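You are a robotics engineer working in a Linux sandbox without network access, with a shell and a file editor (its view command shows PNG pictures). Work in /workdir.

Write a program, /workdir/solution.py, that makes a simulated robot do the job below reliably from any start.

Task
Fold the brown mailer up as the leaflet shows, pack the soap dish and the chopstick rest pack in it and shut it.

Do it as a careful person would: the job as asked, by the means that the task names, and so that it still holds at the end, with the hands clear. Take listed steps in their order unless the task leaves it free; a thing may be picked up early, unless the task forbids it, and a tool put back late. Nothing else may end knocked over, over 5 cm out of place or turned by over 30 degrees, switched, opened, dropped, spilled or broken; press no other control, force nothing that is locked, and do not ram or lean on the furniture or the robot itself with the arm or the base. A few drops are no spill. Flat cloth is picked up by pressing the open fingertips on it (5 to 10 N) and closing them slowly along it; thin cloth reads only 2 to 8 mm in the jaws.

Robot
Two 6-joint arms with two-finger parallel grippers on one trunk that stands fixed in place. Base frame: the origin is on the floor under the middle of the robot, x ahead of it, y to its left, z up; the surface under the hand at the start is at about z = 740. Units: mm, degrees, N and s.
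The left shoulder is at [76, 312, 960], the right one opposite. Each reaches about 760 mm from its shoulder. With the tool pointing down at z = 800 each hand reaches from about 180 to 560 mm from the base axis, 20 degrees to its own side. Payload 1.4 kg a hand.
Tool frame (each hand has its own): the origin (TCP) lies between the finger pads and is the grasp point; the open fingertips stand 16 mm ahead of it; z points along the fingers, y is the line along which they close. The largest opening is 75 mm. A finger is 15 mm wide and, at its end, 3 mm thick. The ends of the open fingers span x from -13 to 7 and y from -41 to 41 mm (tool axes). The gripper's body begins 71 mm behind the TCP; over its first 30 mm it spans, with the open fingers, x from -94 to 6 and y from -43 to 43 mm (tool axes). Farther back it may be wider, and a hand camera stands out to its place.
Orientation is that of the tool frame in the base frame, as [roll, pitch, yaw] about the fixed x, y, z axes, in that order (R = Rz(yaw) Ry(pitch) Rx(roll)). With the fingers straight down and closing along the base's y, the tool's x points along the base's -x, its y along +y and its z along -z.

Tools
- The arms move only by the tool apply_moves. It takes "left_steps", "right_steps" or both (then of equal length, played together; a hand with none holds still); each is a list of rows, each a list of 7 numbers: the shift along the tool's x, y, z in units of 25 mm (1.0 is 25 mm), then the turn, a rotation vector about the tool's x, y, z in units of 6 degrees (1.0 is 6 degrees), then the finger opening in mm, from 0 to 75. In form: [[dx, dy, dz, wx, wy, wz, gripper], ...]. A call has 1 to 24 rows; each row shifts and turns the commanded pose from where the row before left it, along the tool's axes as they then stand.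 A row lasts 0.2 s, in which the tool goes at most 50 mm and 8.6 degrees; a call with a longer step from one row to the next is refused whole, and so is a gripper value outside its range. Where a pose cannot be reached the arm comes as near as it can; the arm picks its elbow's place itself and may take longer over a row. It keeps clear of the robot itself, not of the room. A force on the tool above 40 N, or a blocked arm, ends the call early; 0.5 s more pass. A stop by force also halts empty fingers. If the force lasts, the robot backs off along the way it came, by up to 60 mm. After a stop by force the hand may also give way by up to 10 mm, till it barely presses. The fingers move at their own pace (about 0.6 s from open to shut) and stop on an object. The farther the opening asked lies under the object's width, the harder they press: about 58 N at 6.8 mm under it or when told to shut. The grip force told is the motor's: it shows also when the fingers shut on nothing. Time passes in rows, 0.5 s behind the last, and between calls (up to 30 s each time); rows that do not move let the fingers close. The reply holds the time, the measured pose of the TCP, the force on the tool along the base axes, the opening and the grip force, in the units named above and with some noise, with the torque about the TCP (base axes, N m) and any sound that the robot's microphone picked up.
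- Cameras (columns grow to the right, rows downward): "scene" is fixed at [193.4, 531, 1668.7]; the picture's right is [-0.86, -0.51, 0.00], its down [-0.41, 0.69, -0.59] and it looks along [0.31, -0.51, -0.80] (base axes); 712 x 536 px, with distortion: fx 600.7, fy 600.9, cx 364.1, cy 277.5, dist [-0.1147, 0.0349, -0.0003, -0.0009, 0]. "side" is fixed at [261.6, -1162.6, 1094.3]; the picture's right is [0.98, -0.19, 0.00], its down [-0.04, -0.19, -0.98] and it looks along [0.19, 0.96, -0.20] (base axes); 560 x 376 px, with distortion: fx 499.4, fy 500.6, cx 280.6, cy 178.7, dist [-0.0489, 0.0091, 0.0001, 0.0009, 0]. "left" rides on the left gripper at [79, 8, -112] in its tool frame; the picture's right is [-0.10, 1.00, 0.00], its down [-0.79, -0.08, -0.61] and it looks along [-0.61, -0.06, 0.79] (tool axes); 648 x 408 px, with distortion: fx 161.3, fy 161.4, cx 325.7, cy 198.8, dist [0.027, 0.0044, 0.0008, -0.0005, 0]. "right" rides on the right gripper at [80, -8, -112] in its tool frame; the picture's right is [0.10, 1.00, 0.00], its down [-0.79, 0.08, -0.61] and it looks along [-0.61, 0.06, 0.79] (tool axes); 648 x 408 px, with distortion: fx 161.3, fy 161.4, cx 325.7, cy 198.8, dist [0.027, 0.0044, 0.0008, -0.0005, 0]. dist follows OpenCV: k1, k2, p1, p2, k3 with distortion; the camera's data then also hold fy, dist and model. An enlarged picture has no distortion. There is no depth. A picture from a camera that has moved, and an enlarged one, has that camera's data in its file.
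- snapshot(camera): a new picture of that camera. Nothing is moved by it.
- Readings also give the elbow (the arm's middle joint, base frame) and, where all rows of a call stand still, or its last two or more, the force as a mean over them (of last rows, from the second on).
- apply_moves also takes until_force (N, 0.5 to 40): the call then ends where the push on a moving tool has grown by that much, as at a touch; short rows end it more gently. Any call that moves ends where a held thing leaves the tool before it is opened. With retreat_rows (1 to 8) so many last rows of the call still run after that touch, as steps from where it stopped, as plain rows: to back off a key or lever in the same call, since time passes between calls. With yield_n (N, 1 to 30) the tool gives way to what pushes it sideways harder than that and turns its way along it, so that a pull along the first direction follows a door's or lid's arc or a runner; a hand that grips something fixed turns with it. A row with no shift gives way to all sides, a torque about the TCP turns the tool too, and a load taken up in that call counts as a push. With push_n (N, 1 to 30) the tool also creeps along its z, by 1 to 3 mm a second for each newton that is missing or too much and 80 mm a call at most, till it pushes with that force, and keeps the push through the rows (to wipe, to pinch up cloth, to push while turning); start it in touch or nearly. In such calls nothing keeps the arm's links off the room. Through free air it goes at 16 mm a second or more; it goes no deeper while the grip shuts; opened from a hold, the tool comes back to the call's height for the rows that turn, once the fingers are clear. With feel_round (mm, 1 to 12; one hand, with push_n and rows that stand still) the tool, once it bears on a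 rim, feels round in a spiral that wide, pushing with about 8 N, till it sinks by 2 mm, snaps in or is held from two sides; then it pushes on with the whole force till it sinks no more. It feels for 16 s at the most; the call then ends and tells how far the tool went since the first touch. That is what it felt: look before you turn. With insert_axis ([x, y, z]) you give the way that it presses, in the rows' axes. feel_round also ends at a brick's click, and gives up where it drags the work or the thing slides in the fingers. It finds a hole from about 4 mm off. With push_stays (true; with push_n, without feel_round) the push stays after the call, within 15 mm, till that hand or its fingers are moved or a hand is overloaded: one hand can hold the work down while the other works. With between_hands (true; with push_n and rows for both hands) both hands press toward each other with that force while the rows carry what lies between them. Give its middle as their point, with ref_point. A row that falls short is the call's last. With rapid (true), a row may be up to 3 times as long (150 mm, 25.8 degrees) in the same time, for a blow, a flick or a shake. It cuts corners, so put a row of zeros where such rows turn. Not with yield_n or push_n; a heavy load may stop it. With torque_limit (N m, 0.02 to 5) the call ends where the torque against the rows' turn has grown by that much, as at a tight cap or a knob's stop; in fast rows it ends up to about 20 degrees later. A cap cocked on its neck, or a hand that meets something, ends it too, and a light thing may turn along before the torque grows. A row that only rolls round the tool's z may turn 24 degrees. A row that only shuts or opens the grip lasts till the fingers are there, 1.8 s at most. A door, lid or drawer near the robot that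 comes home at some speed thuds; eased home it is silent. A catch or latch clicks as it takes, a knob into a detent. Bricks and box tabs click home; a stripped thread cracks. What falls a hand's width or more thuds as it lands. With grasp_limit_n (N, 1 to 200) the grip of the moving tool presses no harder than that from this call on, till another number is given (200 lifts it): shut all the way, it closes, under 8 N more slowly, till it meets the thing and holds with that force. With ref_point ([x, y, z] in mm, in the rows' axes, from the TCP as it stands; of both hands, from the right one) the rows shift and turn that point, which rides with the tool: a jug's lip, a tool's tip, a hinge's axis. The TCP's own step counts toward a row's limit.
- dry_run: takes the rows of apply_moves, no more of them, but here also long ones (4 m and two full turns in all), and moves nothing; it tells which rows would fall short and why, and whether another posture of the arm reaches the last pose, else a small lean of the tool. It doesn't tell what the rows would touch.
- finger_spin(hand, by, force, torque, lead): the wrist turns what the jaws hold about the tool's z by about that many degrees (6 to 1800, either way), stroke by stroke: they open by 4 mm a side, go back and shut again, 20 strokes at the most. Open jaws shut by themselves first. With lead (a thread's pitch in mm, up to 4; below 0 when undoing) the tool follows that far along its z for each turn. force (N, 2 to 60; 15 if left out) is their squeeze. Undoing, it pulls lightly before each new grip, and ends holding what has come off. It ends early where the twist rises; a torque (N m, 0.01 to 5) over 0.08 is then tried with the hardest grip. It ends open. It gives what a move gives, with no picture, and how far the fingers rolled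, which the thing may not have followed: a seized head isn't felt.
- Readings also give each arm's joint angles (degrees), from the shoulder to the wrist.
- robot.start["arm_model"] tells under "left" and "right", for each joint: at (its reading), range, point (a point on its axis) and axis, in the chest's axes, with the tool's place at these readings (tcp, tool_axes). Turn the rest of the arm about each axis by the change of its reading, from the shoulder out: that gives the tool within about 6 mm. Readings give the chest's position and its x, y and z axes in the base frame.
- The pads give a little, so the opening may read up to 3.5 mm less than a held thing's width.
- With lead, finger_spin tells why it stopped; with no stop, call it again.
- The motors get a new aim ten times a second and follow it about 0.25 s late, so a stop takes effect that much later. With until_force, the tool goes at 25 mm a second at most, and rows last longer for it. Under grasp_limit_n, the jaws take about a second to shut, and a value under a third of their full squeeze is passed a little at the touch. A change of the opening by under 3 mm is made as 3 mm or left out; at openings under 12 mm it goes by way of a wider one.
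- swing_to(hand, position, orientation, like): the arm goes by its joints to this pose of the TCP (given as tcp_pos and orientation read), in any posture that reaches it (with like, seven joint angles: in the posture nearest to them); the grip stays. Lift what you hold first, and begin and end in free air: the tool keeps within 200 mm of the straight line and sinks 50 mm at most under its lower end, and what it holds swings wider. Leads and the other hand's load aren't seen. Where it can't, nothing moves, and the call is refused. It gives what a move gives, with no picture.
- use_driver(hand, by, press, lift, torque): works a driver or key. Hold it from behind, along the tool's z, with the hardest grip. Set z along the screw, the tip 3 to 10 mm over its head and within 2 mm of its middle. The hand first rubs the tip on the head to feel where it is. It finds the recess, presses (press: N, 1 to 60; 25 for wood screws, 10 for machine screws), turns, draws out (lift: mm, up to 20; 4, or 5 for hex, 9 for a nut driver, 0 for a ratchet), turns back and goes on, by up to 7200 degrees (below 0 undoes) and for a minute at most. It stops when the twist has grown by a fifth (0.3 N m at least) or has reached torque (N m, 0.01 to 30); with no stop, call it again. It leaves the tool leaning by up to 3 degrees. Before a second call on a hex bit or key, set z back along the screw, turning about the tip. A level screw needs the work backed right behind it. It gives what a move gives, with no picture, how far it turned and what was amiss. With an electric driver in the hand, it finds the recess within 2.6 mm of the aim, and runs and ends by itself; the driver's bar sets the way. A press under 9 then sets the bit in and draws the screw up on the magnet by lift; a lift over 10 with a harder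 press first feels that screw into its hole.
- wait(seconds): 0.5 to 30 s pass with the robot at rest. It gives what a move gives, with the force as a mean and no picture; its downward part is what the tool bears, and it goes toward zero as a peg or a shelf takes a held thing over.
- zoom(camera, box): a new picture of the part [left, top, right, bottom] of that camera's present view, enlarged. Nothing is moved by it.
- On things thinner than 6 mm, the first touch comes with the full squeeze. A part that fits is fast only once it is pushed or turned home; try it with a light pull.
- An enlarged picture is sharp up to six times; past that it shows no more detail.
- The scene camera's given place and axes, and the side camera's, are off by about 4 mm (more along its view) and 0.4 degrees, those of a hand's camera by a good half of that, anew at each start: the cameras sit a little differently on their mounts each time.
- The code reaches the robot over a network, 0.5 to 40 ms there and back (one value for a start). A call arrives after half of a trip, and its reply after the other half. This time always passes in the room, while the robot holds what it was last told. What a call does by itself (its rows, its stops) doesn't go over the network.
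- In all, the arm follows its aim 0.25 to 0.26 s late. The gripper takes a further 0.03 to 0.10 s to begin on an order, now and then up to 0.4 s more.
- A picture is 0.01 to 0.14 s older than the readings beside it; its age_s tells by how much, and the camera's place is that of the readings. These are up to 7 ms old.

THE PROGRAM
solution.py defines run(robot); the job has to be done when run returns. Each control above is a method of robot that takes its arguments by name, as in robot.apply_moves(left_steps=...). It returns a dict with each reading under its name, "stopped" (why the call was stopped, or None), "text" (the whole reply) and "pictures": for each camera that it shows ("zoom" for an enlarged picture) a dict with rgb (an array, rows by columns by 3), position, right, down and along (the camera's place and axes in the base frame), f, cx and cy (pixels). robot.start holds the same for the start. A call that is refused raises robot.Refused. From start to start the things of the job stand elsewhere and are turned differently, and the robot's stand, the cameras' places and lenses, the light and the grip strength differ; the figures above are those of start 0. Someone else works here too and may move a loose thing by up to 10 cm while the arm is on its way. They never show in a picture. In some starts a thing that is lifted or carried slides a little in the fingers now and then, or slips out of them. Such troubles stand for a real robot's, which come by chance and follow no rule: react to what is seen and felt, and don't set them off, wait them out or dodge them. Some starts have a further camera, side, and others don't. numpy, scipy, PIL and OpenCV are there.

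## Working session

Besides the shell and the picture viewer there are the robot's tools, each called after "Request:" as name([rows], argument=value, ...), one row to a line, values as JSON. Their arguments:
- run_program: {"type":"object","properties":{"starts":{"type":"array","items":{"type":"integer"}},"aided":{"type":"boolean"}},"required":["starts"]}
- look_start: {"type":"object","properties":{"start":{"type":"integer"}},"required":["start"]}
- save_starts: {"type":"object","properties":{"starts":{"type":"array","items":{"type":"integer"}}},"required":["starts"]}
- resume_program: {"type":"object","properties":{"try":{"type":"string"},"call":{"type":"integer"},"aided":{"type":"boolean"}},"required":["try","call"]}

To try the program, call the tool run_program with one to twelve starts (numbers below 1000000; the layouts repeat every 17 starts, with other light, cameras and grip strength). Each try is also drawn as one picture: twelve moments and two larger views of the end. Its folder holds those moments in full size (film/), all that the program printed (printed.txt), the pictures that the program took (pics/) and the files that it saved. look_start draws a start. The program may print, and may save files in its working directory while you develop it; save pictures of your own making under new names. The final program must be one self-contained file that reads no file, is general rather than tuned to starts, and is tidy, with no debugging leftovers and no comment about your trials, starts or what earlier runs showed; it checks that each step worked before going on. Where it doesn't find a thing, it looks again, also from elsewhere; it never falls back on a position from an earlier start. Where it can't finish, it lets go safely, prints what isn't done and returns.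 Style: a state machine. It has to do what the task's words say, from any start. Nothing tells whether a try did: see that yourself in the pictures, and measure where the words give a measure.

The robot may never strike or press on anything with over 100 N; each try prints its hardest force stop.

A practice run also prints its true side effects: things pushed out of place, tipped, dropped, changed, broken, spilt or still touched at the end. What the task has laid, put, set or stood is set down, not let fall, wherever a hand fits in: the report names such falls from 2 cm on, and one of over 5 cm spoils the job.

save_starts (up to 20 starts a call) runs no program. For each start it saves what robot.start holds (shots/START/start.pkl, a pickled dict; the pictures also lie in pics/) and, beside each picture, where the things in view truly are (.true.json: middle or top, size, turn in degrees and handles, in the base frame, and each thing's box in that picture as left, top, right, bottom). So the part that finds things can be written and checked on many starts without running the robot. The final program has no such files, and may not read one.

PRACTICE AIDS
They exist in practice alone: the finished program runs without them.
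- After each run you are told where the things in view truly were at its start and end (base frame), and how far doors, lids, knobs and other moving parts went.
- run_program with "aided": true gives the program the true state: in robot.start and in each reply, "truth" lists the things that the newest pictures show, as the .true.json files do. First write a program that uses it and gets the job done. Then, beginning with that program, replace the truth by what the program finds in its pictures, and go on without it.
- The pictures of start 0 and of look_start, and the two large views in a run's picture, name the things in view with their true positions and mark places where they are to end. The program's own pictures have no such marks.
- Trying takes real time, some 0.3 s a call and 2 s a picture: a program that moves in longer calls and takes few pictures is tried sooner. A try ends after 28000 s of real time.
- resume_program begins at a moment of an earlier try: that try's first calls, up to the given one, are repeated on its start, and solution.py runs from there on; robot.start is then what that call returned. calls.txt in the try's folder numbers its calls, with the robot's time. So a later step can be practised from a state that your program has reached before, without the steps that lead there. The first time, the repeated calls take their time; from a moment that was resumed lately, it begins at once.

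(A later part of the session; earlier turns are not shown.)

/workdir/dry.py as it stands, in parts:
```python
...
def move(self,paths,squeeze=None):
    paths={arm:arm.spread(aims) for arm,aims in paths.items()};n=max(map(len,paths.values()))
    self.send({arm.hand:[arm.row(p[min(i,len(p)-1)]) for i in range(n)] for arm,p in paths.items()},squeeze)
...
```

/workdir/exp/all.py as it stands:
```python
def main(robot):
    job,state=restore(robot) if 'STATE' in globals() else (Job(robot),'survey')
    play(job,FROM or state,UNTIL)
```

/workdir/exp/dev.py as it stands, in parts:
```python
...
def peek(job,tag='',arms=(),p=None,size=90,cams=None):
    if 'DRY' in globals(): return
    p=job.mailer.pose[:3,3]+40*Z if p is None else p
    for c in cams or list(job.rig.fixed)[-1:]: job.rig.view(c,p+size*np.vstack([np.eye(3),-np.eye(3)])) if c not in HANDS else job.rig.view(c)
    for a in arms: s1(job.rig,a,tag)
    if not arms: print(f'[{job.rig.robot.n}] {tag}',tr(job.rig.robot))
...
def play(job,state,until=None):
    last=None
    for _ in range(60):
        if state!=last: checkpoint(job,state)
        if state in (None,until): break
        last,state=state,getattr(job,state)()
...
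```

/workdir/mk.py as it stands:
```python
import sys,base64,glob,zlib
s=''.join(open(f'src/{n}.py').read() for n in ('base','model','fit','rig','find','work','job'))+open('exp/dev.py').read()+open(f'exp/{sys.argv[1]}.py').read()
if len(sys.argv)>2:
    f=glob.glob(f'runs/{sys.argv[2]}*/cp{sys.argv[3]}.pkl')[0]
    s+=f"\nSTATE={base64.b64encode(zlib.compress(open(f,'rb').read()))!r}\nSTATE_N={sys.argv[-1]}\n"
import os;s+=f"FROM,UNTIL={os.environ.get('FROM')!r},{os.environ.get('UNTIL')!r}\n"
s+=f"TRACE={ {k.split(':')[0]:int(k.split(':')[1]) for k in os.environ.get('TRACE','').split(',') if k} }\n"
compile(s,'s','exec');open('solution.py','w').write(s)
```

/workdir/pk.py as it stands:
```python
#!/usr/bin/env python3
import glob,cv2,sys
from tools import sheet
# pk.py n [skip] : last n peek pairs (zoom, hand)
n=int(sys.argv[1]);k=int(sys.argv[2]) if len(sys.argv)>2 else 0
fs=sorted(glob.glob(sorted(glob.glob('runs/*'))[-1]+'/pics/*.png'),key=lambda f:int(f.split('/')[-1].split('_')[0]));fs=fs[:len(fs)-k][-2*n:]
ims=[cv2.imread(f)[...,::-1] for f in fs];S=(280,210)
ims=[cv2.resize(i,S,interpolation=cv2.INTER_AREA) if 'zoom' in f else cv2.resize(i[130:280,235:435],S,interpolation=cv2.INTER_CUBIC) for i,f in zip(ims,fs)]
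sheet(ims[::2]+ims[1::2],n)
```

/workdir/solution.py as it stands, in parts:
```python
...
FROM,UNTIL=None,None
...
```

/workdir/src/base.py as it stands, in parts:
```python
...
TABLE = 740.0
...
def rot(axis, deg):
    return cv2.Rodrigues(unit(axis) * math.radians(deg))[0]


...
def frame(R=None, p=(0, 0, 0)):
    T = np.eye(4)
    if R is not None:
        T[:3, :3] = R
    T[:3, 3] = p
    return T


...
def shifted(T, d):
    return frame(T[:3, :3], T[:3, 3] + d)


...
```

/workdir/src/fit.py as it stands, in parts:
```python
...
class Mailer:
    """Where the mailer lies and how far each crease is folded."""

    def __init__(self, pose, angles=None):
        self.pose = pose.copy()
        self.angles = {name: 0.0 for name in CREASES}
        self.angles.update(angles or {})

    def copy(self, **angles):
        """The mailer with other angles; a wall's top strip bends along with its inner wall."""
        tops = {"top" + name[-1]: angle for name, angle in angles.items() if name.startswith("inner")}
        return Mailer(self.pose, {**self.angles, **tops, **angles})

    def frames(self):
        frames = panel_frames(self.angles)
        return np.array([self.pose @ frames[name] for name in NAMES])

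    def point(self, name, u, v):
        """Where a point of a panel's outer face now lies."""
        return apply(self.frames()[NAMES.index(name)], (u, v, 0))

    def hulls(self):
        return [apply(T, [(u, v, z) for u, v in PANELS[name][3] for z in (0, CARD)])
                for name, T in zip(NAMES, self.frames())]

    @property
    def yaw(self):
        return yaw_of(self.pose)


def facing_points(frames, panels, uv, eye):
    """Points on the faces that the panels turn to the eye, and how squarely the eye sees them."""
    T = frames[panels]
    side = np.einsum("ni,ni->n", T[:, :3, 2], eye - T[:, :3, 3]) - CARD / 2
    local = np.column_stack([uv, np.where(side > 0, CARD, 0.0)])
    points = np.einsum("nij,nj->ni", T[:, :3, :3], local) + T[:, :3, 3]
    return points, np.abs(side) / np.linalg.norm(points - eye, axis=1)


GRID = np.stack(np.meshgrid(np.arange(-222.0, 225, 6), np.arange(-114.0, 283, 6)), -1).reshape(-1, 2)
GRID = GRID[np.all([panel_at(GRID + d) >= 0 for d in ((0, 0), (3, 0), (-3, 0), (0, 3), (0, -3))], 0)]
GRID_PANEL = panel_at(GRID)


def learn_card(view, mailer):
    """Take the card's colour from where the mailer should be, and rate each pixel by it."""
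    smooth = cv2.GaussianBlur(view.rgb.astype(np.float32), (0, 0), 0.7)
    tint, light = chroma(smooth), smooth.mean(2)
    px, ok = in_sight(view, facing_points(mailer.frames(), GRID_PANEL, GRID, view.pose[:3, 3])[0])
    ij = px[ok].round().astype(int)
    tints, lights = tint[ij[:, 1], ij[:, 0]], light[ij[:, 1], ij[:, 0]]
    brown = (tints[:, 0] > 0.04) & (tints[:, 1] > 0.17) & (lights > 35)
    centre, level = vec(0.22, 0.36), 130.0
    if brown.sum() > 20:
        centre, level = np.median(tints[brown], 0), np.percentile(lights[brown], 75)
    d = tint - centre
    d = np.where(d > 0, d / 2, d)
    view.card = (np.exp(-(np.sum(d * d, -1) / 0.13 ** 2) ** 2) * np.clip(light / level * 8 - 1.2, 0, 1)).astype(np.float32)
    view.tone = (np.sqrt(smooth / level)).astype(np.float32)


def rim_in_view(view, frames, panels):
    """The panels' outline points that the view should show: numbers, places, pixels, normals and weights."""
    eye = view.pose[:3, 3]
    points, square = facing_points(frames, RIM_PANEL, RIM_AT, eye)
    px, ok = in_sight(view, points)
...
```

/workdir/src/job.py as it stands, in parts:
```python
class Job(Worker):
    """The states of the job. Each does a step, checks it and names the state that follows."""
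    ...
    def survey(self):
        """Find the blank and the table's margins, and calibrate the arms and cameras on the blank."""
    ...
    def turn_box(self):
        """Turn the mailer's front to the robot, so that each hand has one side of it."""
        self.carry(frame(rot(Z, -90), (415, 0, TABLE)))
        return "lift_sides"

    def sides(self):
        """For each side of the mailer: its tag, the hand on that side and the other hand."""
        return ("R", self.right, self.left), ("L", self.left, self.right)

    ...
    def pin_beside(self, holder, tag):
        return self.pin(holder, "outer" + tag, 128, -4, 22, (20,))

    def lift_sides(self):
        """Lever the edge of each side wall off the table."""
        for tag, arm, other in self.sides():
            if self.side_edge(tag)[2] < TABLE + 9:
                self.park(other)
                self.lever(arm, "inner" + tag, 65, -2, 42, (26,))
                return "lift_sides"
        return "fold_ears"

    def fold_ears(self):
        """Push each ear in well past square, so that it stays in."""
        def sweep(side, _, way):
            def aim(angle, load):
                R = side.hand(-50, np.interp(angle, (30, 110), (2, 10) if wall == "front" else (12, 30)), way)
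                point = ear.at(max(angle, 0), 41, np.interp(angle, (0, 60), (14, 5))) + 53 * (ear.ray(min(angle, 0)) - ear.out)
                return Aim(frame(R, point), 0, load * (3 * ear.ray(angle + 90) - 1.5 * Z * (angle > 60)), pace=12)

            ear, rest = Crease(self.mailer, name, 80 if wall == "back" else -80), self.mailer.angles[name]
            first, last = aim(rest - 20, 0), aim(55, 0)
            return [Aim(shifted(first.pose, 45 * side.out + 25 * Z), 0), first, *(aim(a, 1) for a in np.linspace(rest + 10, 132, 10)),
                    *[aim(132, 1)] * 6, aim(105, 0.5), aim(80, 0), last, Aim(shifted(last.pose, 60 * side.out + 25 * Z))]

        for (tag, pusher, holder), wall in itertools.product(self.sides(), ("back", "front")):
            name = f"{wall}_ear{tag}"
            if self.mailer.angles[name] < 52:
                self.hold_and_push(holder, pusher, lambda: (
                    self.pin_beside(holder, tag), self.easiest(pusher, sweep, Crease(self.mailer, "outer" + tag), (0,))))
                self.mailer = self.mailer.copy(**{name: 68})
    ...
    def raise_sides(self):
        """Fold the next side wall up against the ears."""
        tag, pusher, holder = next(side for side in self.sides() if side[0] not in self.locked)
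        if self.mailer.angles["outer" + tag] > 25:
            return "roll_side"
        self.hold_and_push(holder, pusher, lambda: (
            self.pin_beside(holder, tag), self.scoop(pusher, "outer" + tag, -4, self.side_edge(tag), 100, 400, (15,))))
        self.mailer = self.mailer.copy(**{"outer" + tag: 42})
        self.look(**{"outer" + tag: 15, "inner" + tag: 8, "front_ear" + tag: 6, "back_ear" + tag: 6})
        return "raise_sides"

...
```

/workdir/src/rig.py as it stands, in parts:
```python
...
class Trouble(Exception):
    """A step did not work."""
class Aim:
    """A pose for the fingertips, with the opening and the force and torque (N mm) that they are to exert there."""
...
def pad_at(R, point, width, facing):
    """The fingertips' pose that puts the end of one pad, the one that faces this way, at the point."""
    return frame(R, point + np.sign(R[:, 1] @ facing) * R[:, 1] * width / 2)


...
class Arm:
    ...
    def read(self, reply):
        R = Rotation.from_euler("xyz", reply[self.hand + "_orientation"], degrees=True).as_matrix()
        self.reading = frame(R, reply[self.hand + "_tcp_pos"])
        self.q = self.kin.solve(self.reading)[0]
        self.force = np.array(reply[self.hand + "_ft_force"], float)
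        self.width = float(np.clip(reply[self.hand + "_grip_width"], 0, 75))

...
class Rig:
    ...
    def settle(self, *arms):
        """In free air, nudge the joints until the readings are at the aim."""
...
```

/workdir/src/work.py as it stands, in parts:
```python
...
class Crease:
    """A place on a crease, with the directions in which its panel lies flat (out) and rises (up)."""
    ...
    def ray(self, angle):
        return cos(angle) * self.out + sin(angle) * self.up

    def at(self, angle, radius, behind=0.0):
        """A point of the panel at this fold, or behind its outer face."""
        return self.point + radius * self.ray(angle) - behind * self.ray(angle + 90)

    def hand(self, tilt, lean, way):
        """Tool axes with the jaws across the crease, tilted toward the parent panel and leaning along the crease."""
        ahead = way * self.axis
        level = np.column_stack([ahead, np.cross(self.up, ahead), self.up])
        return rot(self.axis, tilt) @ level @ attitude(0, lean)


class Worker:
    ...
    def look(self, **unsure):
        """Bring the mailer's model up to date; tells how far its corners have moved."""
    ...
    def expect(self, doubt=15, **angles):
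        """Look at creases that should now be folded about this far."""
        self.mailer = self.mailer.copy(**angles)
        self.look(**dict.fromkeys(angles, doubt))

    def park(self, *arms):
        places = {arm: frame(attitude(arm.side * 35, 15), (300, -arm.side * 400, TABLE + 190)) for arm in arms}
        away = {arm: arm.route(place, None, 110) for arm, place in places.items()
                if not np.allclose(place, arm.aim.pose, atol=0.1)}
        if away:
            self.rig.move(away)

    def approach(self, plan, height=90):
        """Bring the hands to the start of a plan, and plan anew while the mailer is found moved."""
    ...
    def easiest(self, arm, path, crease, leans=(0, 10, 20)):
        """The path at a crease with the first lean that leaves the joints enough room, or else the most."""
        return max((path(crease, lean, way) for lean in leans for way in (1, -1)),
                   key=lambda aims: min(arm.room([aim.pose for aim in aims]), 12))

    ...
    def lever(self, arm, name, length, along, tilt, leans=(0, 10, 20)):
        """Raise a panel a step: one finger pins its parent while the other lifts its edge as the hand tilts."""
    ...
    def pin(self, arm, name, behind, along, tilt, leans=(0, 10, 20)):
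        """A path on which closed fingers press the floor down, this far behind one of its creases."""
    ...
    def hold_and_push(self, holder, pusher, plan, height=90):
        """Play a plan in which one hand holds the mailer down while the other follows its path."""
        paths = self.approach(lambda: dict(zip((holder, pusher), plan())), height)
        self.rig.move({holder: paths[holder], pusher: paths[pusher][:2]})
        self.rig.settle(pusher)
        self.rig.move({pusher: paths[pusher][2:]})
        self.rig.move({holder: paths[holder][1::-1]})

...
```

View /workdir/pics/m.png

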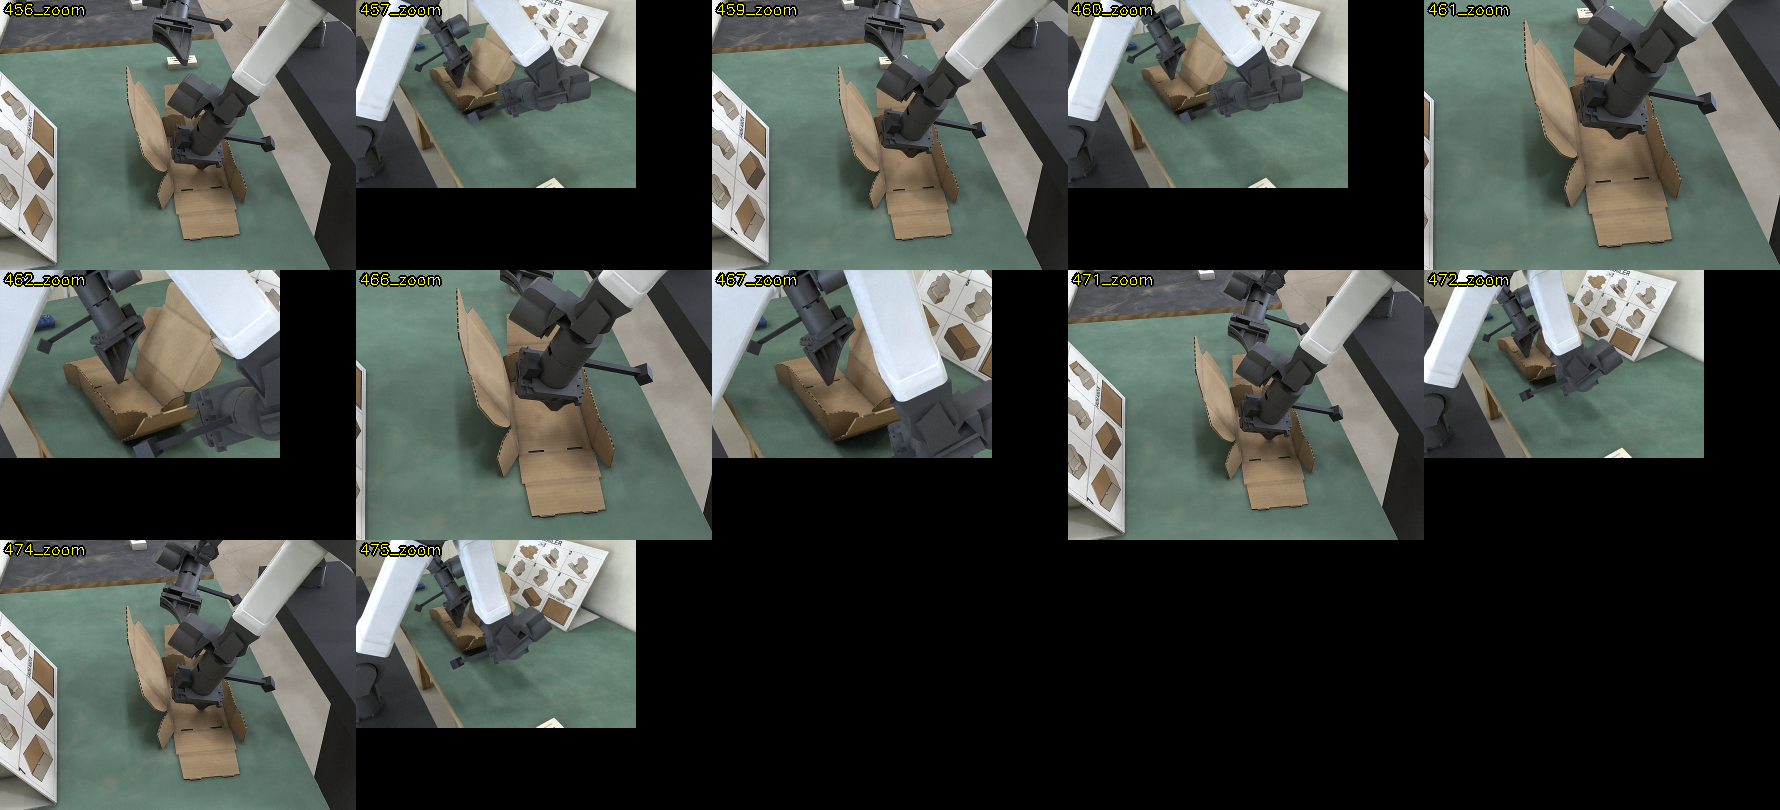

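```bash
cd /workdir && cat > exp/x3.py <<'EOF'
def roll_side(self):
    def roll(crease, lean, way):
        def aim(outer, knee, load, behind=0.0):
            angle = outer + knee
            behind += np.interp(angle, (150, 190), (4.5, 1.5))
            r = np.interp(knee, (110, 140, 170), (15, 19, 28))
            point = crease.at(outer, 60) + 6.7 * crease.ray(outer + min(0.7 * knee, 90)) + r * crease.ray(angle) - behind * crease.ray(angle + 90)
            width = (1.4 - (point - crease.point) @ crease.out + np.interp(knee, (105, 140), (10, 0))) * np.interp(angle, (115, 150), (0, 1))
            force = load * (np.interp(knee, (10, 40, 90), (1.5, 4, 0)) * -crease.out - np.interp(knee, (20, 90, 140, 170), (0, 12, 12, 8)) * Z)
            R = crease.hand(np.interp(angle, (90, 180, 210), (-55, -10, 0)), lean, way)
            return Aim(pad_at(R, point, width, crease.out), width, force, pace=9)
        outer, knee = self.mailer.angles["outer" + tag], self.mailer.angles["top" + tag] + self.mailer.angles["inner" + tag]
        first = aim(outer, knee, 0, 20)
        return [Aim(shifted(first.pose, 40 * crease.out), 0), first, *(aim(a, knee, 1) for a in np.linspace(outer, 92, 5)),
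                *(aim(np.interp(k, (60, 110), (92, 90)), k, 1) for k in np.linspace(knee, 180, 22))]
    tag, pusher, holder = next(side for side in self.sides() if side[0] not in self.locked)
    paths = self.approach(lambda: {holder: self.pin_beside(holder, tag), pusher: self.easiest(pusher, roll, Crease(self.mailer, "outer" + tag, -4), (22,))})
    self.rig.move({holder: paths[holder], pusher: paths[pusher][:2]})
    self.rig.settle(pusher)
    P=paths[pusher];shut=P[-1].pose;mv=self.rig.move
    mv({pusher:P[2:7]})
    def tt():
        mv({pusher:P[7:-1]})
    tt()
    c=Crease(self.mailer,"outer"+tag)
    pk=lambda t:peek(self,t,[pusher],c.point+40*Z,60,['scene',pusher.hand])
    mv({pusher:[Aim(shut,0,-8*Z)]*6},12);pk('shut')
    for f in (15,22,28): mv({pusher:[Aim(shut,0,-f*Z)]*2});pk(f'f{f}')
    mv({pusher:[Aim(shifted(shut,-10*Z),0,-28*Z)]*2});pk('deep')
    mv({pusher:[Aim(shifted(shut,-10*Z),0),*[Aim(shut,26)]*5, Aim(shifted(shut, -75 * shut[:3, 2]), pace=15)]});pk('off')
    raise Trouble('end')
Job.roll_side=roll_side
EOF
cat exp/all.py >> exp/x3.py; TRACE=tt:2 python3 mk.py x3 039 423
```

```text
(no output)
```

Request:
resume_program(try="039_start12", call=423, aided=true)

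```text
start 12: the program ran to its end; ended at 396 s after 61 calls; force stops 0; side effects: post box is still touched; picture: runs/040_start12/film.png
truly, at the start (base frame, mm): brown mailer middle [384.0, -7.0, 741.0], turned -128.0 degrees; soap dish middle [530.0, 313.0, 749.0], turned 112.0 degrees; brown mailer inside top [387.0, -9.0, 743.0], turned -128.0 degrees; chopstick rest pack middle [433.0, -319.0, 748.0], turned 134.0 degrees; brown mailer right back ear middle [379.0, -155.0, 741.0], turned to 0.0 degrees (shut 90.0, open 0.0); brown mailer right outer wall middle [306.0, -109.0, 741.0], turned to -0.0 degrees (shut 90.0, open 0.0); brown mailer right wall top middle [285.0, -135.0, 741.0], turned to 0.0 degrees (shut 90.0, open 0.0); brown mailer right inner wall middle [265.0, -161.0, 741.0], turned to 0.0 degrees (shut 90.0, open 0.0); brown mailer right lid wing middle [456.0, -200.0, 741.0], turned to 0.0 degrees (shut 90.0, open 0.0); brown mailer back wall middle [453.0, -60.0, 741.0], turned to -0.0 degrees (shut 90.0, open 0.0); brown mailer right front ear middle [242.0, -50.0, 741.0], turned to -0.0 degrees (shut 90.0, open 0.0); brown mailer lid middle [521.0, -113.0, 741.0], turned to -0.0 degrees (shut 90.0, open 0.0); brown mailer front wall middle [315.0, 46.0, 741.0], turned to 0.0 degrees (shut 90.0, open 0.0); brown mailer tuck flap middle [587.0, -163.0, 741.0], turned to -0.0 degrees (shut 90.0, open 0.0); brown mailer left back ear middle [526.0, 36.0, 741.0], turned to 0.0 degrees (shut 90.0, open 0.0); brown mailer left lid wing middle [589.0, -27.0, 741.0], turned to 0.0 degrees (shut 90.0, open 0.0)
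truly, at the end (base frame, mm): brown mailer middle [418.0, -2.0, 741.0], turned -92.0 degrees; soap dish middle [381.0, 459.0, 749.0], turned 180.0 degrees; brown mailer inside top [422.0, -2.0, 743.0], turned -92.0 degrees; chopstick rest pack middle [380.0, -464.0, 748.0], turned 180.0 degrees; brown mailer front wall middle [356.0, 0.0, 771.0], turned to 82.4 degrees (shut 90.0, open 0.0); brown mailer right inner wall middle [413.0, -112.0, 807.0], turned to 68.0 degrees (shut 90.0, open 0.0); brown mailer back wall middle [479.0, -4.0, 771.0], turned to 82.4 degrees (shut 90.0, open 0.0); brown mailer right front ear middle [378.0, -100.0, 773.0], turned to 80.5 degrees (shut 90.0, open 0.0); brown mailer right wall top middle [412.0, -138.0, 791.0], turned to 36.8 degrees (shut 90.0, open 0.0); brown mailer left outer wall middle [422.0, 127.0, 742.0], turned to 0.1 degrees (shut 90.0, open 0.0); brown mailer left front ear middle [353.0, 120.0, 769.0], turned to -17.6 degrees (shut 90.0, open 0.0); brown mailer right outer wall middle [413.0, -119.0, 765.0], turned to 50.5 degrees (shut 90.0, open 0.0); brown mailer right back ear middle [450.0, -102.0, 773.0], turned to 80.5 degrees (shut 90.0, open 0.0); brown mailer left back ear middle [496.0, 112.0, 768.0], turned to -31.6 degrees (shut 90.0, open 0.0); brown mailer left wall top middle [424.0, 160.0, 742.0], turned to 0.0 degrees (shut 90.0, open 0.0); brown mailer right lid wing middle [505.0, -114.0, 851.0], turned to -1.4 degrees (shut 90.0, open 0.0)
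truly, parts that move: brown mailer right back ear turns from 90 (shut) to 0 (open) degrees: 0 at the start, -32.4 to 132.7 on the way, 80.5 at the end; brown mailer right outer wall turns from 90 (shut) to 0 (open) degrees: -0 at the start, -0.1 to 91.9 on the way, 50.5 at the end; brown mailer right wall top turns from 90 (shut) to 0 (open) degrees: 0 at the start, 0 to 67.3 on the way, 36.8 at the end; brown mailer right inner wall turns from 90 (shut) to 0 (open) degrees: 0 at the start, 0 to 114.9 on the way, 68 at the end; brown mailer right lid wing turns from 90 (shut) to 0 (open) degrees: 0 at the start, -1.4 to 0 on the way, -1.4 at the end; brown mailer back wall turns from 90 (shut) to 0 (open) degrees: -0 at the start, -0 to 87.4 on the way, 82.4 at the end; brown mailer right front ear turns from 90 (shut) to 0 (open) degrees: -0 at the start, -17.6 to 146.2 on the way, 80.5 at the end; brown mailer lid turns from 90 (shut) to 0 (open) degrees: -0 at the start, -19.8 to -0 on the way, -19.8 at the end
real 67 EXC Trouble('end') [('play', 1466), ('roll_side', 1517)]
```

```bash
cd /workdir && ./p; ./pk.py 6
```

```text
runs/040_start12
== roll_side cp423 t0
[428] q0.91 box 417,-2,-92 BAD kneeR:9/14
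 436 e[3 3 3]F[1 -2 -2]w0 beR=90 feR=90 innerR=20 outerR=90 topR=9
 439 e[2 4 2]F[1 -2 1]w6 beR=95 feR=97 innerR=28 topR=14
 442 e[2 6 2]F[-1 -3 4]w20 beR=99 feR=102 innerR=30 topR=24
 445 e[2 7 -3]F[-1 -1 4]w31 beR=92 feR=92 topR=48
 448 e[1 5 -10]F[1 0 3]w34 feR=90 innerR=43 topR=65
 451 e[-5 2 -18]F[-1 -0 3]w34 innerR=71 topR=67
 454 e[-10 2 -21]F[0 0 2]w30 beR=89 innerR=83 outerR=88
 457 e[-13 0 -23]F[-1 1 2]w25 innerR=94 topR=65
 460 e[-13 -2 -18]F[0 2 4]w20 innerR=101
 463 e[-13 -3 -16]F[-1 1 3]w16 back=81 innerR=108
 466 e[-13 -3 -15]F[-1 -1 4]w13 innerR=111 outerR=90
[469] shut r e[-12.5 -2.2 -14.7] F[-1. 1. 6.] w9 box 418,-2,-92 innerR=115
[472] f15 r e[-13.3 -2.3 -16.2] F[1. 1. 11.] w9 box 418,-2,-92
[475] f22 r e[-14.6 -3. -23.3] F[1. 1. 12.] w9 box 418,-2,-92
[478] f28 r e[-17. -3.7 -30.9] F[1. 3. 14.] w9 box 418,-2,-92
[481] deep r e[-17.1 -3.2 -22. ] F[-0. 1. 22.] w9 box 418,-2,-92
[484] off r e[0.2 2.8 0.4] F[1. -0. -2.] w26 box 418,-2,-92 beR=80 feR=80 innerR=68 outerR=50 topR=37
EXC Trouble('end') [('play', 1466), ('roll_side', 1517)]
```

```bash
cd /workdir
python3 - <<'EOF'
s=open('src/job.py').read()
s=s.replace('''                return "fold_ears"
        return "raise_sides"
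''','''                return "fold_ears"
        return "square_walls"

    def square_walls(self):
        """Push the front and back walls upright again, so that their ears lie low enough for the side walls."""
        def push(side, lean, way):
            crease = Crease(self.mailer, wall, 83 if tag == "R" else -83)
            first, last = (frame(side.hand(-50, lean, way), crease.at(a, 36, 7)) for a in (self.mailer.angles[wall] - 28, 94))
            clear = Aim(shifted(first, 65 * side.out + 20 * Z), 0)
            return [clear, Aim(first), *[Aim(last, force=-4 * crease.out, pace=8)] * 6, Aim(first), clear]

        tag, pusher, holder = next(side for side in self.sides() if side[0] not in self.locked)
        for wall in ("front", "back"):
            if self.mailer.angles[wall] < 86.5:
                self.hold_and_push(holder, pusher, lambda: (
                    self.pin_beside(holder, tag), self.easiest(pusher, push, Crease(self.mailer, "outer" + tag), (12,))))
                self.expect(3, **{wall: 89})
                return "square_walls"
        return "raise_sides"
''')
open('src/job.py','w').write(s)
EOF
cat > exp/dr.py <<'EOF'
def main(robot):
    job=Job(robot);job.survey();job.mailer=Mailer(frame(rot(Z,-90),(415,0,740)),dict(front=82,back=81,lid=-20,tuck=25,front_earR=80,back_earR=72,front_earL=-20,back_earL=-30,innerR=10));play(job,FROM,UNTIL)
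EOF
FROM=square_walls UNTIL=raise_sides python3 mk.py dr && python3 dry.py; FROM=square_walls TRACE=tt:3,square_walls:6 python3 mk.py x3 039 373
```

```text
panel(0.0, 'h3', 'wingR', 'right') hold_and_push:1162<square_walls:1368
panel(0.0, 'h2', 'wingR', 'right') hold_and_push:1164<square_walls:1368
dry done 23 s
```

```bash
cd /workdir && sed -i 's/side.hand(-50, lean, way), crease.at(a, 36, 7)/side.hand(-66, lean, way), crease.at(a, 33, 7)/' src/job.py; FROM=square_walls UNTIL=raise_sides python3 mk.py dr && python3 dry.py; FROM=square_walls TRACE=tt:3,square_walls:6 python3 mk.py x3 039 373
```

```text
panel(8.6, 'h8', 'wingR', 'right') hold_and_push:1162<square_walls:1368
panel(8.6, 'h8', 'wingR', 'right') hold_and_push:1164<square_walls:1368
dry done 23 s
```

Request:
resume_program(try="039_start12", call=373, aided=true)

```text
start 12: the program ran to its end; ended at 420 s after 132 calls; force stops 0; side effects: post box is still touched; picture: runs/041_start12/film.png
truly, at the start (base frame, mm): brown mailer middle [384.0, -7.0, 741.0], turned -128.0 degrees; soap dish middle [530.0, 313.0, 749.0], turned 112.0 degrees; brown mailer inside top [387.0, -9.0, 743.0], turned -128.0 degrees; chopstick rest pack middle [433.0, -319.0, 748.0], turned 134.0 degrees; brown mailer right back ear middle [379.0, -155.0, 741.0], turned to 0.0 degrees (shut 90.0, open 0.0); brown mailer right outer wall middle [306.0, -109.0, 741.0], turned to -0.0 degrees (shut 90.0, open 0.0); brown mailer right wall top middle [285.0, -135.0, 741.0], turned to 0.0 degrees (shut 90.0, open 0.0); brown mailer right inner wall middle [265.0, -161.0, 741.0], turned to 0.0 degrees (shut 90.0, open 0.0); brown mailer right lid wing middle [456.0, -200.0, 741.0],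 turned to 0.0 degrees (shut 90.0, open 0.0); brown mailer back wall middle [453.0, -60.0, 741.0], turned to -0.0 degrees (shut 90.0, open 0.0); brown mailer right front ear middle [242.0, -50.0, 741.0], turned to -0.0 degrees (shut 90.0, open 0.0); brown mailer lid middle [521.0, -113.0, 741.0], turned to -0.0 degrees (shut 90.0, open 0.0); brown mailer front wall middle [315.0, 46.0, 741.0], turned to 0.0 degrees (shut 90.0, open 0.0); brown mailer tuck flap middle [587.0, -163.0, 741.0], turned to -0.0 degrees (shut 90.0, open 0.0); brown mailer left back ear middle [526.0, 36.0, 741.0], turned to 0.0 degrees (shut 90.0, open 0.0); brown mailer left lid wing middle [589.0, -27.0, 741.0], turned to 0.0 degrees (shut 90.0, open 0.0)
truly, at the end (base frame, mm): brown mailer middle [418.0, -3.0, 741.0], turned -92.0 degrees; soap dish middle [381.0, 459.0, 749.0], turned 180.0 degrees; brown mailer inside top [422.0, -3.0, 743.0], turned -92.0 degrees; chopstick rest pack middle [380.0, -464.0, 748.0], turned 180.0 degrees; brown mailer front wall middle [356.0, -1.0, 771.0], turned to 82.7 degrees (shut 90.0, open 0.0); brown mailer right inner wall middle [413.0, -113.0, 807.0], turned to 66.1 degrees (shut 90.0, open 0.0); brown mailer back wall middle [479.0, -6.0, 771.0], turned to 82.6 degrees (shut 90.0, open 0.0); brown mailer right front ear middle [377.0, -101.0, 773.0], turned to 80.8 degrees (shut 90.0, open 0.0); brown mailer right wall top middle [412.0, -139.0, 791.0], turned to 38.8 degrees (shut 90.0, open 0.0); brown mailer left outer wall middle [423.0, 125.0, 742.0], turned to 0.1 degrees (shut 90.0, open 0.0); brown mailer left front ear middle [354.0, 119.0, 769.0], turned to -17.6 degrees (shut 90.0, open 0.0); brown mailer right outer wall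 middle [413.0, -121.0, 765.0], turned to 50.7 degrees (shut 90.0, open 0.0); brown mailer right back ear middle [450.0, -104.0, 773.0], turned to 80.7 degrees (shut 90.0, open 0.0); brown mailer left back ear middle [497.0, 110.0, 768.0], turned to -31.6 degrees (shut 90.0, open 0.0); brown mailer left wall top middle [424.0, 158.0, 742.0], turned to 0.0 degrees (shut 90.0, open 0.0); brown mailer right lid wing middle [504.0, -116.0, 851.0], turned to -1.3 degrees (shut 90.0, open 0.0)
truly, parts that move: brown mailer right back ear turns from 90 (shut) to 0 (open) degrees: 0 at the start, -32.4 to 132.7 on the way, 80.7 at the end; brown mailer right outer wall turns from 90 (shut) to 0 (open) degrees: -0 at the start, -0.1 to 91.3 on the way, 50.7 at the end; brown mailer right wall top turns from 90 (shut) to 0 (open) degrees: 0 at the start, 0 to 74.8 on the way, 38.8 at the end; brown mailer right inner wall turns from 90 (shut) to 0 (open) degrees: 0 at the start, 0 to 111.8 on the way, 66.1 at the end; brown mailer right lid wing turns from 90 (shut) to 0 (open) degrees: 0 at the start, -1.4 to 0 on the way, -1.3 at the end; brown mailer back wall turns from 90 (shut) to 0 (open) degrees: -0 at the start, -0 to 92.5 on the way, 82.6 at the end; brown mailer right front ear turns from 90 (shut) to 0 (open) degrees: -0 at the start, -17.6 to 146.2 on the way, 80.8 at the end; brown mailer lid turns from 90 (shut) to 0 (open) degrees: -0 at the start, -19.8 to -0 on the way, -19.8 at the end
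real 146 EXC Trouble('end') [('play', 1483), ('roll_side', 1534)]
```

```bash
cd /workdir && ./p; ./pk.py 6
```

```text
runs/041_start12
== square_walls cp373 t0
 390 e[-4 -1 -5]F[-4 -2 -1]w0 front=92
 393 e[-0 3 -0]F[-1 1 1]w0 front=90
[406] q0.92 box 420,-2,-91
 423 e[-0 0 -10]F[4 -0 -2]w0 back=92
[439] q0.92 box 417,-3,-92
== raise_sides cp439 t366
[456] q0.67 box 417,-3,-92 back=80 front=84 beR=74 innerR=12 BAD back:90/80 kneeR:10/14
== roll_side cp456 t388
[461] q0.69 box 417,-3,-92 outerR=42 BAD back:89/80 kneeR:9/14
 469 e[4 3 3]F[-1 -3 1]w0 front=83 beR=90 feR=90 innerR=24 outerR=90 topR=11
 472 e[3 7 2]F[-2 -4 4]w20 beR=95 feR=98 innerR=30 topR=28
 475 e[3 8 -1]F[-1 -0 7]w31 beR=93 feR=93 topR=50
 478 e[-2 4 -15]F[1 1 3]w34 beR=89 feR=89 innerR=55 outerR=88 topR=75
 481 e[-10 2 -22]F[1 2 1]w27 back=81 innerR=81 topR=72
 484 e[-11 -2 -20]F[0 0 3]w20 innerR=96
 487 e[-11 -3 -14]F[-2 0 3]w14 innerR=106 outerR=90 topR=68
[490] shut r e[-12.2 -2.1 -17.1] F[1. 1. 4.] w9 box 418,-3,-92 innerR=112
[493] f15 r e[-12.8 -2.3 -18. ] F[-1. 2. 11.] w9 box 418,-3,-92
[496] f22 r e[-14.2 -2.4 -18.7] F[1. 1. 17.] w9 box 418,-3,-92
[499] f28 r e[-16. -2.2 -19.6] F[-2. 0. 22.] w9 box 418,-3,-92
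[502] deep r e[-17.6 -4.4 -13.9] F[-3. -0. 27.] w9 box 418,-3,-92
[505] off r e[0.5 3.5 0. ] F[3. 1. -1.] w26 box 418,-3,-92 beR=81 feR=81 innerR=66 outerR=51 topR=39
EXC Trouble('end') [('play', 1483), ('roll_side', 1534)]
```

```bash
cd /workdir
python3 - <<'EOF'
s=open('src/job.py').read()
a=s.index('    def sides(self):');b=s.index('    def square_walls(self):')
s=s[:a]+'''    @property
    def side(self):
        """The side of the mailer that is folded next: its tag, the hand on that side and the other hand."""
        return ("L", self.left, self.right) if self.locked else ("R", self.right, self.left)

    def side_edge(self, tag):
        return self.mailer.point("inner" + tag, 223.3 if tag == "R" else -223.3, 0)

    def pin_beside(self, holder, tag):
        return self.pin(holder, "outer" + tag, 128, -4, 22, (20,))

    def lift_side(self):
        """Lever the edge of the side wall off the table."""
        tag, arm, other = self.side
        if self.side_edge(tag)[2] > TABLE + 9:
            return "fold_ears"
        self.park(other)
        self.lever(arm, "inner" + tag, 65, -2, 42, (26,))
        return "lift_side"

    def fold_ears(self):
        """Push each ear in until it nearly touches its wall, so that it stays square."""
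        def sweep(side, _, way):
            def aim(angle, load):
                R = side.hand(-50, np.interp(angle, (30, 110), (2, 8) if wall == "front" else (12, 30)), way)
                point = ear.at(max(angle, 0), 41, np.interp(angle, (0, 60), (14, 5))) + 53 * (ear.ray(min(angle, 0)) - ear.out)
                return Aim(frame(R, point), 0, 2 * load * ear.ray(angle + 90), pace=12)

            ear, rest = Crease(self.mailer, name, 76 if wall == "back" else -76), self.mailer.angles[name]
            first, last = aim(rest - 20, 0), aim(65, 0)
            return [Aim(shifted(first.pose, 45 * side.out + 25 * Z), 0), first, *(aim(a, 1) for a in np.linspace(rest + 10, 165, 12)),
                    *[aim(165, 1)] * 20, aim(130, 0.5), aim(95, 0), last, Aim(shifted(last.pose, 60 * side.out + 25 * Z))]

        tag, pusher, holder = self.side
        for wall in ("back", "front"):
            name = f"{wall}_ear{tag}"
            if self.mailer.angles[name] < 80:
                self.hold_and_push(holder, pusher, lambda: (
                    self.pin_beside(holder, tag), self.easiest(pusher, sweep, Crease(self.mailer, "outer" + tag), (0,))))
                self.mailer = self.mailer.copy(**{name: 88, wall: 83})
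                self.look(**{name: 20, wall: 5})
                return "fold_ears"
        return "square_walls"

'''+s[b:]
s=s.replace('next(side for side in self.sides() if side[0] not in self.locked)','self.side').replace('"lift_sides"','"lift_side"').replace('raise_sides','raise_side')
s=s.replace('self.look(**{"outer" + tag: 15,','self.look(front=4, back=4, **{"outer" + tag: 15,')
open('src/job.py','w').write(s)
s=open('exp/x3.py').read().replace('next(side for side in self.sides() if side[0] not in self.locked)','self.side')
open('exp/x3.py','w').write(s)
s=open('exp/dr.py').read().replace('front_earR=80,back_earR=72','front_earR=-20,back_earR=-30').replace('front=82,back=81','front=88,back=88')
open('exp/dr.py','w').write(s)
EOF
FROM=fold_ears UNTIL=square_walls python3 mk.py dr && python3 dry.py; FROM=fold_ears TRACE=tt:3,fold_ears:8 python3 mk.py x3 039 262
```

```text
panel(0.0, 'h2', 'wingR', 'right') hold_and_push:1164<fold_ears:1352
dry done 38 s
```

```bash
cd /workdir && sed -i 's/R = side.hand(-50, np.interp(angle, (30, 110), (2, 8)/R = side.hand(-60, np.interp(angle, (30, 110), (2, 8)/' src/job.py; FROM=fold_ears UNTIL=square_walls python3 mk.py dr && python3 dry.py; FROM=fold_ears TRACE=tt:3,fold_ears:8 python3 mk.py x3 039 262
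```

```text
panel(1.5, 'h8', 'wingR', 'right') hold_and_push:1164<fold_ears:1352
dry done 38 s
```

Request:
resume_program(try="039_start12", call=262, aided=true)

```text
start 12: the program ran to its end; ended at 412 s after 177 calls; force stops 1, the hardest at 41 N; side effects: post box right roll is still touched; post box right inner is still touched; picture: runs/042_start12/film.png
truly, at the start (base frame, mm): brown mailer middle [384.0, -7.0, 741.0], turned -128.0 degrees; soap dish middle [530.0, 313.0, 749.0], turned 112.0 degrees; brown mailer inside top [387.0, -9.0, 743.0], turned -128.0 degrees; chopstick rest pack middle [433.0, -319.0, 748.0], turned 134.0 degrees; brown mailer right back ear middle [379.0, -155.0, 741.0], turned to 0.0 degrees (shut 90.0, open 0.0); brown mailer right outer wall middle [306.0, -109.0, 741.0], turned to -0.0 degrees (shut 90.0, open 0.0); brown mailer right wall top middle [285.0, -135.0, 741.0], turned to 0.0 degrees (shut 90.0, open 0.0); brown mailer right inner wall middle [265.0, -161.0, 741.0], turned to 0.0 degrees (shut 90.0, open 0.0); brown mailer right lid wing middle [456.0, -200.0, 741.0], turned to 0.0 degrees (shut 90.0, open 0.0); brown mailer back wall middle [453.0, -60.0, 741.0], turned to -0.0 degrees (shut 90.0, open 0.0); brown mailer right front ear middle [242.0, -50.0, 741.0], turned to -0.0 degrees (shut 90.0, open 0.0); brown mailer lid middle [521.0, -113.0, 741.0], turned to -0.0 degrees (shut 90.0, open 0.0); brown mailer front wall middle [315.0, 46.0, 741.0], turned to 0.0 degrees (shut 90.0, open 0.0); brown mailer tuck flap middle [587.0, -163.0, 741.0], turned to -0.0 degrees (shut 90.0, open 0.0); brown mailer left back ear middle [526.0, 36.0, 741.0], turned to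 0.0 degrees (shut 90.0, open 0.0); brown mailer left lid wing middle [589.0, -27.0, 741.0], turned to 0.0 degrees (shut 90.0, open 0.0)
truly, at the end (base frame, mm): brown mailer middle [418.0, -2.0, 741.0], turned -92.0 degrees; soap dish middle [381.0, 459.0, 749.0], turned 180.0 degrees; brown mailer inside top [422.0, -2.0, 743.0], turned -92.0 degrees; chopstick rest pack middle [380.0, -464.0, 748.0], turned 180.0 degrees; brown mailer right wall top middle [414.0, -97.0, 802.0], turned to 87.4 degrees (shut 90.0, open 0.0); brown mailer right inner wall middle [415.0, -65.0, 795.0], turned to 16.0 degrees (shut 90.0, open 0.0); brown mailer right outer wall middle [414.0, -100.0, 772.0], turned to 89.8 degrees (shut 90.0, open 0.0); brown mailer right front ear middle [382.0, -91.0, 770.0], turned to 100.1 degrees (shut 90.0, open 0.0); brown mailer front wall middle [360.0, 0.0, 771.0], turned to 89.9 degrees (shut 90.0, open 0.0); brown mailer right back ear middle [446.0, -94.0, 770.0], turned to 99.4 degrees (shut 90.0, open 0.0); brown mailer back wall middle [475.0, -4.0, 772.0], turned to 91.0 degrees (shut 90.0, open 0.0); brown mailer right lid wing middle [489.0, -114.0, 855.0], turned to -1.4 degrees (shut 90.0, open 0.0); brown mailer left outer wall middle [423.0, 126.0, 742.0], turned to 0.1 degrees (shut 90.0, open 0.0); brown mailer left front ear middle [357.0, 119.0, 770.0], turned to -17.6 degrees (shut 90.0, open 0.0); brown mailer left back ear middle [493.0, 112.0, 770.0], turned to -31.6 degrees (shut 90.0, open 0.0); brown mailer left wall top middle [424.0, 160.0, 742.0], turned to 0.0 degrees (shut 90.0, open 0.0)
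truly, parts that move: brown mailer right back ear turns from 90 (shut) to 0 (open) degrees: 0 at the start, -32.4 to 170.8 on the way, 99.4 at the end; brown mailer right outer wall turns from 90 (shut) to 0 (open) degrees: -0 at the start, -0.1 to 90.7 on the way, 89.8 at the end; brown mailer right wall top turns from 90 (shut) to 0 (open) degrees: 0 at the start, 0 to 97.1 on the way, 87.4 at the end; brown mailer right inner wall turns from 90 (shut) to 0 (open) degrees: 0 at the start, 0 to 30.9 on the way, 16 at the end; brown mailer right lid wing turns from 90 (shut) to 0 (open) degrees: 0 at the start, -2 to 0 on the way, -1.4 at the end; brown mailer back wall turns from 90 (shut) to 0 (open) degrees: -0 at the start, -0 to 91.6 on the way, 91 at the end; brown mailer right front ear turns from 90 (shut) to 0 (open) degrees: -0 at the start, -17.7 to 171.9 on the way, 100.1 at the end; brown mailer lid turns from 90 (shut) to 0 (open) degrees: -0 at the start, -19.8 to -0 on the way, -19.8 at the end
real 195 EXC Trouble('stopped in row 3 (right hand): the force on the tool passed its limit at 41 N (the read
```

```bash
cd /workdir && ./p; ./pk.py 6
```

```text
runs/042_start12
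== fold_ears cp262 t0
 279 e[-5 6 -3]F[2 -1 -3]w0 beR=27
 282 e[-2 4 1]F[2 -1 -2]w0 beR=93
 285 e[4 3 2]F[-3 -1 1]w0 back=80 beR=162
 288 e[4 3 2]F[-1 -2 1]w0 beR=171 wingR=-2
 294 e[-0 3 2]F[-1 0 -3]w0 beR=129
 297 e[1 5 1]F[2 -1 -1]w0 beR=99
[307] q0.92 box 417,-1,-92
 324 e[2 1 -0]F[-2 -1 1]w0 feR=35
 327 e[-5 3 -3]F[2 -1 -1]w0 front=85 feR=125
 330 e[-6 2 -3]F[1 0 -2]w0 front=81 feR=172
 336 e[-3 3 -1]F[-1 1 0]w0 feR=161
 339 e[1 1 0]F[0 1 -1]w0 feR=100
[352] q0.89 box 417,-1,-92
== square_walls cp352 t336
[367] q0.92 box 419,-1,-91 front=90
[382] q0.93 box 417,-2,-92 back=92
== raise_side cp382 t364
[399] q0.91 box 417,-2,-92 innerR=12
== roll_side cp399 t387
[404] q0.90 box 417,-2,-92 outerR=42
 411 e[2 3 2]F[-0 -2 1]w2 innerR=24 outerR=91 topR=12
 414 e[1 7 2]F[-2 -3 3]w22 innerR=30 topR=27
 417 e[1 9 -1]F[-3 -1 9]w31 topR=49
 420 e[2 10 3]F[-3 -1 14]w34 topR=60
 423 e[2 5 8]F[-3 -0 16]w28 topR=70
 426 e[2 0 16]F[-3 -2 23]w20 innerR=27 topR=77
 429 e[2 1 26]F[-6 -2 25]w15 innerR=24 topR=85
[432] shut r e[2.7 0.8 26.8] F[-5. -2. 25.] w9 box 417,-3,-92 innerR=17 topR=97
[435] f15 r e[0.5 -0.9 21.7] F[-6. -2. 31.] w8 box 417,-3,-92
[438] f22 r e[-1.6 -1.5 20.1] F[-7. -2. 36.] w8 box 417,-3,-92
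 ! 439 stopped in row 3 (right hand): the force on the tool passed its limit at 41 N (the readings are from after the stop); the commanded pose is now the me
EXC Trouble('stopped in row 3 (right hand): the force on the tool passed its limit at 41 N (the readings are from after the stop); the commanded pose is n [('play', 1485), ('roll_side', 1533), ('move', 714), ('send2', 1504), ('send', 1495), ('send', 704)]
```

```bash
cd /workdir
sed -i 's/(110, 140, 170), (15, 19, 28)/(110, 140, 170), (26, 28, 32)/; s/(0, 12, 12, 8)/(0, 5, 6, 6)/; s/(1.5, 4, 0)/(1.5, 3, 0)/' exp/x3.py; TRACE=tt:3 python3 mk.py x3 042 399
```

```text
(no output)
```

Request:
resume_program(try="042_start12", call=399, aided=true)

```text
start 12: the program ran to its end; ended at 412 s after 40 calls; force stops 1, the hardest at 41 N; side effects: post box right inner is still touched; picture: runs/043_start12/film.png
truly, at the start (base frame, mm): brown mailer middle [384.0, -7.0, 741.0], turned -128.0 degrees; soap dish middle [530.0, 313.0, 749.0], turned 112.0 degrees; brown mailer inside top [387.0, -9.0, 743.0], turned -128.0 degrees; chopstick rest pack middle [433.0, -319.0, 748.0], turned 134.0 degrees; brown mailer right back ear middle [379.0, -155.0, 741.0], turned to 0.0 degrees (shut 90.0, open 0.0); brown mailer right outer wall middle [306.0, -109.0, 741.0], turned to -0.0 degrees (shut 90.0, open 0.0); brown mailer right wall top middle [285.0, -135.0, 741.0], turned to 0.0 degrees (shut 90.0, open 0.0); brown mailer right inner wall middle [265.0, -161.0, 741.0], turned to 0.0 degrees (shut 90.0, open 0.0); brown mailer right lid wing middle [456.0, -200.0, 741.0], turned to 0.0 degrees (shut 90.0, open 0.0); brown mailer back wall middle [453.0, -60.0, 741.0], turned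 to -0.0 degrees (shut 90.0, open 0.0); brown mailer right front ear middle [242.0, -50.0, 741.0], turned to -0.0 degrees (shut 90.0, open 0.0); brown mailer lid middle [521.0, -113.0, 741.0], turned to -0.0 degrees (shut 90.0, open 0.0); brown mailer front wall middle [315.0, 46.0, 741.0], turned to 0.0 degrees (shut 90.0, open 0.0); brown mailer tuck flap middle [587.0, -163.0, 741.0], turned to -0.0 degrees (shut 90.0, open 0.0); brown mailer left back ear middle [526.0, 36.0, 741.0], turned to 0.0 degrees (shut 90.0, open 0.0); brown mailer left lid wing middle [589.0, -27.0, 741.0], turned to 0.0 degrees (shut 90.0, open 0.0)
truly, at the end (base frame, mm): brown mailer middle [418.0, -2.0, 741.0], turned -92.0 degrees; soap dish middle [381.0, 459.0, 749.0], turned 180.0 degrees; brown mailer inside top [422.0, -2.0, 743.0], turned -92.0 degrees; chopstick rest pack middle [380.0, -464.0, 748.0], turned 180.0 degrees; brown mailer right wall top middle [414.0, -96.0, 802.0], turned to 79.2 degrees (shut 90.0, open 0.0); brown mailer right inner wall middle [415.0, -64.0, 799.0], turned to 18.3 degrees (shut 90.0, open 0.0); brown mailer right outer wall middle [414.0, -100.0, 772.0], turned to 90.5 degrees (shut 90.0, open 0.0); brown mailer right front ear middle [381.0, -91.0, 770.0], turned to 100.3 degrees (shut 90.0, open 0.0); brown mailer front wall middle [360.0, 0.0, 771.0], turned to 89.9 degrees (shut 90.0, open 0.0); brown mailer right back ear middle [446.0, -94.0, 770.0], turned to 99.7 degrees (shut 90.0, open 0.0); brown mailer back wall middle [474.0, -5.0, 772.0], turned to 91.1 degrees (shut 90.0, open 0.0); brown mailer right lid wing middle [488.0, -114.0, 855.0], turned to -1.4 degrees (shut 90.0, open 0.0); brown mailer left outer wall middle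 [423.0, 126.0, 742.0], turned to 0.1 degrees (shut 90.0, open 0.0); brown mailer left front ear middle [357.0, 119.0, 770.0], turned to -17.6 degrees (shut 90.0, open 0.0); brown mailer left back ear middle [493.0, 111.0, 770.0], turned to -31.6 degrees (shut 90.0, open 0.0); brown mailer lid middle [492.0, -5.0, 855.0], turned to -19.8 degrees (shut 90.0, open 0.0)
truly, parts that move: brown mailer right back ear turns from 90 (shut) to 0 (open) degrees: 0 at the start, -32.4 to 170.8 on the way, 99.7 at the end; brown mailer right outer wall turns from 90 (shut) to 0 (open) degrees: -0 at the start, -0 to 90.7 on the way, 90.5 at the end; brown mailer right wall top turns from 90 (shut) to 0 (open) degrees: 0 at the start, 0 to 91.9 on the way, 79.2 at the end; brown mailer right inner wall turns from 90 (shut) to 0 (open) degrees: 0 at the start, 0 to 34.1 on the way, 18.3 at the end; brown mailer right lid wing turns from 90 (shut) to 0 (open) degrees: 0 at the start, -2 to 0 on the way, -1.4 at the end; brown mailer back wall turns from 90 (shut) to 0 (open) degrees: -0 at the start, -0 to 91.6 on the way, 91.1 at the end; brown mailer right front ear turns from 90 (shut) to 0 (open) degrees: -0 at the start, -17.7 to 171.9 on the way, 100.3 at the end; brown mailer lid turns from 90 (shut) to 0 (open) degrees: -0 at the start, -19.8 to -0 on the way, -19.8 at the end
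real 44 EXC Trouble('stopped in row 2 (right hand): the force on the tool passed its limit at 41 N (the read
```

```bash
cd /workdir && ./p; ./pk.py 6
```

```text
runs/043_start12
== roll_side cp399 t0
[404] q0.90 box 417,-2,-92 outerR=42
 411 e[1 4 3]F[-1 -3 1]w2 innerR=24 outerR=91 topR=11
 414 e[1 9 4]F[-2 -1 3]w29 innerR=32 topR=25
 417 e[2 9 5]F[-0 -1 3]w44 topR=39
 420 e[2 11 10]F[0 1 8]w44 topR=52
 423 e[4 6 14]F[-3 -2 12]w36 innerR=34 topR=64
 426 e[4 1 23]F[-3 -1 21]w25 topR=70
 429 e[4 1 30]F[-8 -3 25]w16 beR=101 innerR=28 topR=81
[432] shut r e[4.7 1.4 30.8] F[-6. -2. 26.] w10 box 417,-3,-92 innerR=22 topR=91
[435] f15 r e[1. -0.7 24.7] F[-5. -1. 32.] w10 box 417,-3,-92
[438] f22 r e[0.4 -1. 23.7] F[-7. -2. 37.] w10 box 417,-3,-92
 ! 439 stopped in row 2 (right hand): the force on the tool passed its limit at 41 N (the readings are from after the stop); the commanded pose is now the me
EXC Trouble('stopped in row 2 (right hand): the force on the tool passed its limit at 41 N (the readings are from after the stop); the commanded pose is n [('play', 1485), ('roll_side', 1533), ('move', 714), ('send2', 1504), ('send', 1495), ('send', 704)]
```

```bash
cd /workdir && sed -i 's/(105, 140), (10, 0)/(125, 155), (22, 0)/; s/(110, 140, 170), (26, 28, 32)/(110, 140, 170), (19, 23, 32)/; s/(1.5, 3, 0)/(1.5, 2.5, 0)/; s/(0, 5, 6, 6)/(0, 7, 7, 6)/' exp/x3.py; TRACE=tt:3 python3 mk.py x3 042 399
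```

```text
(no output)
```

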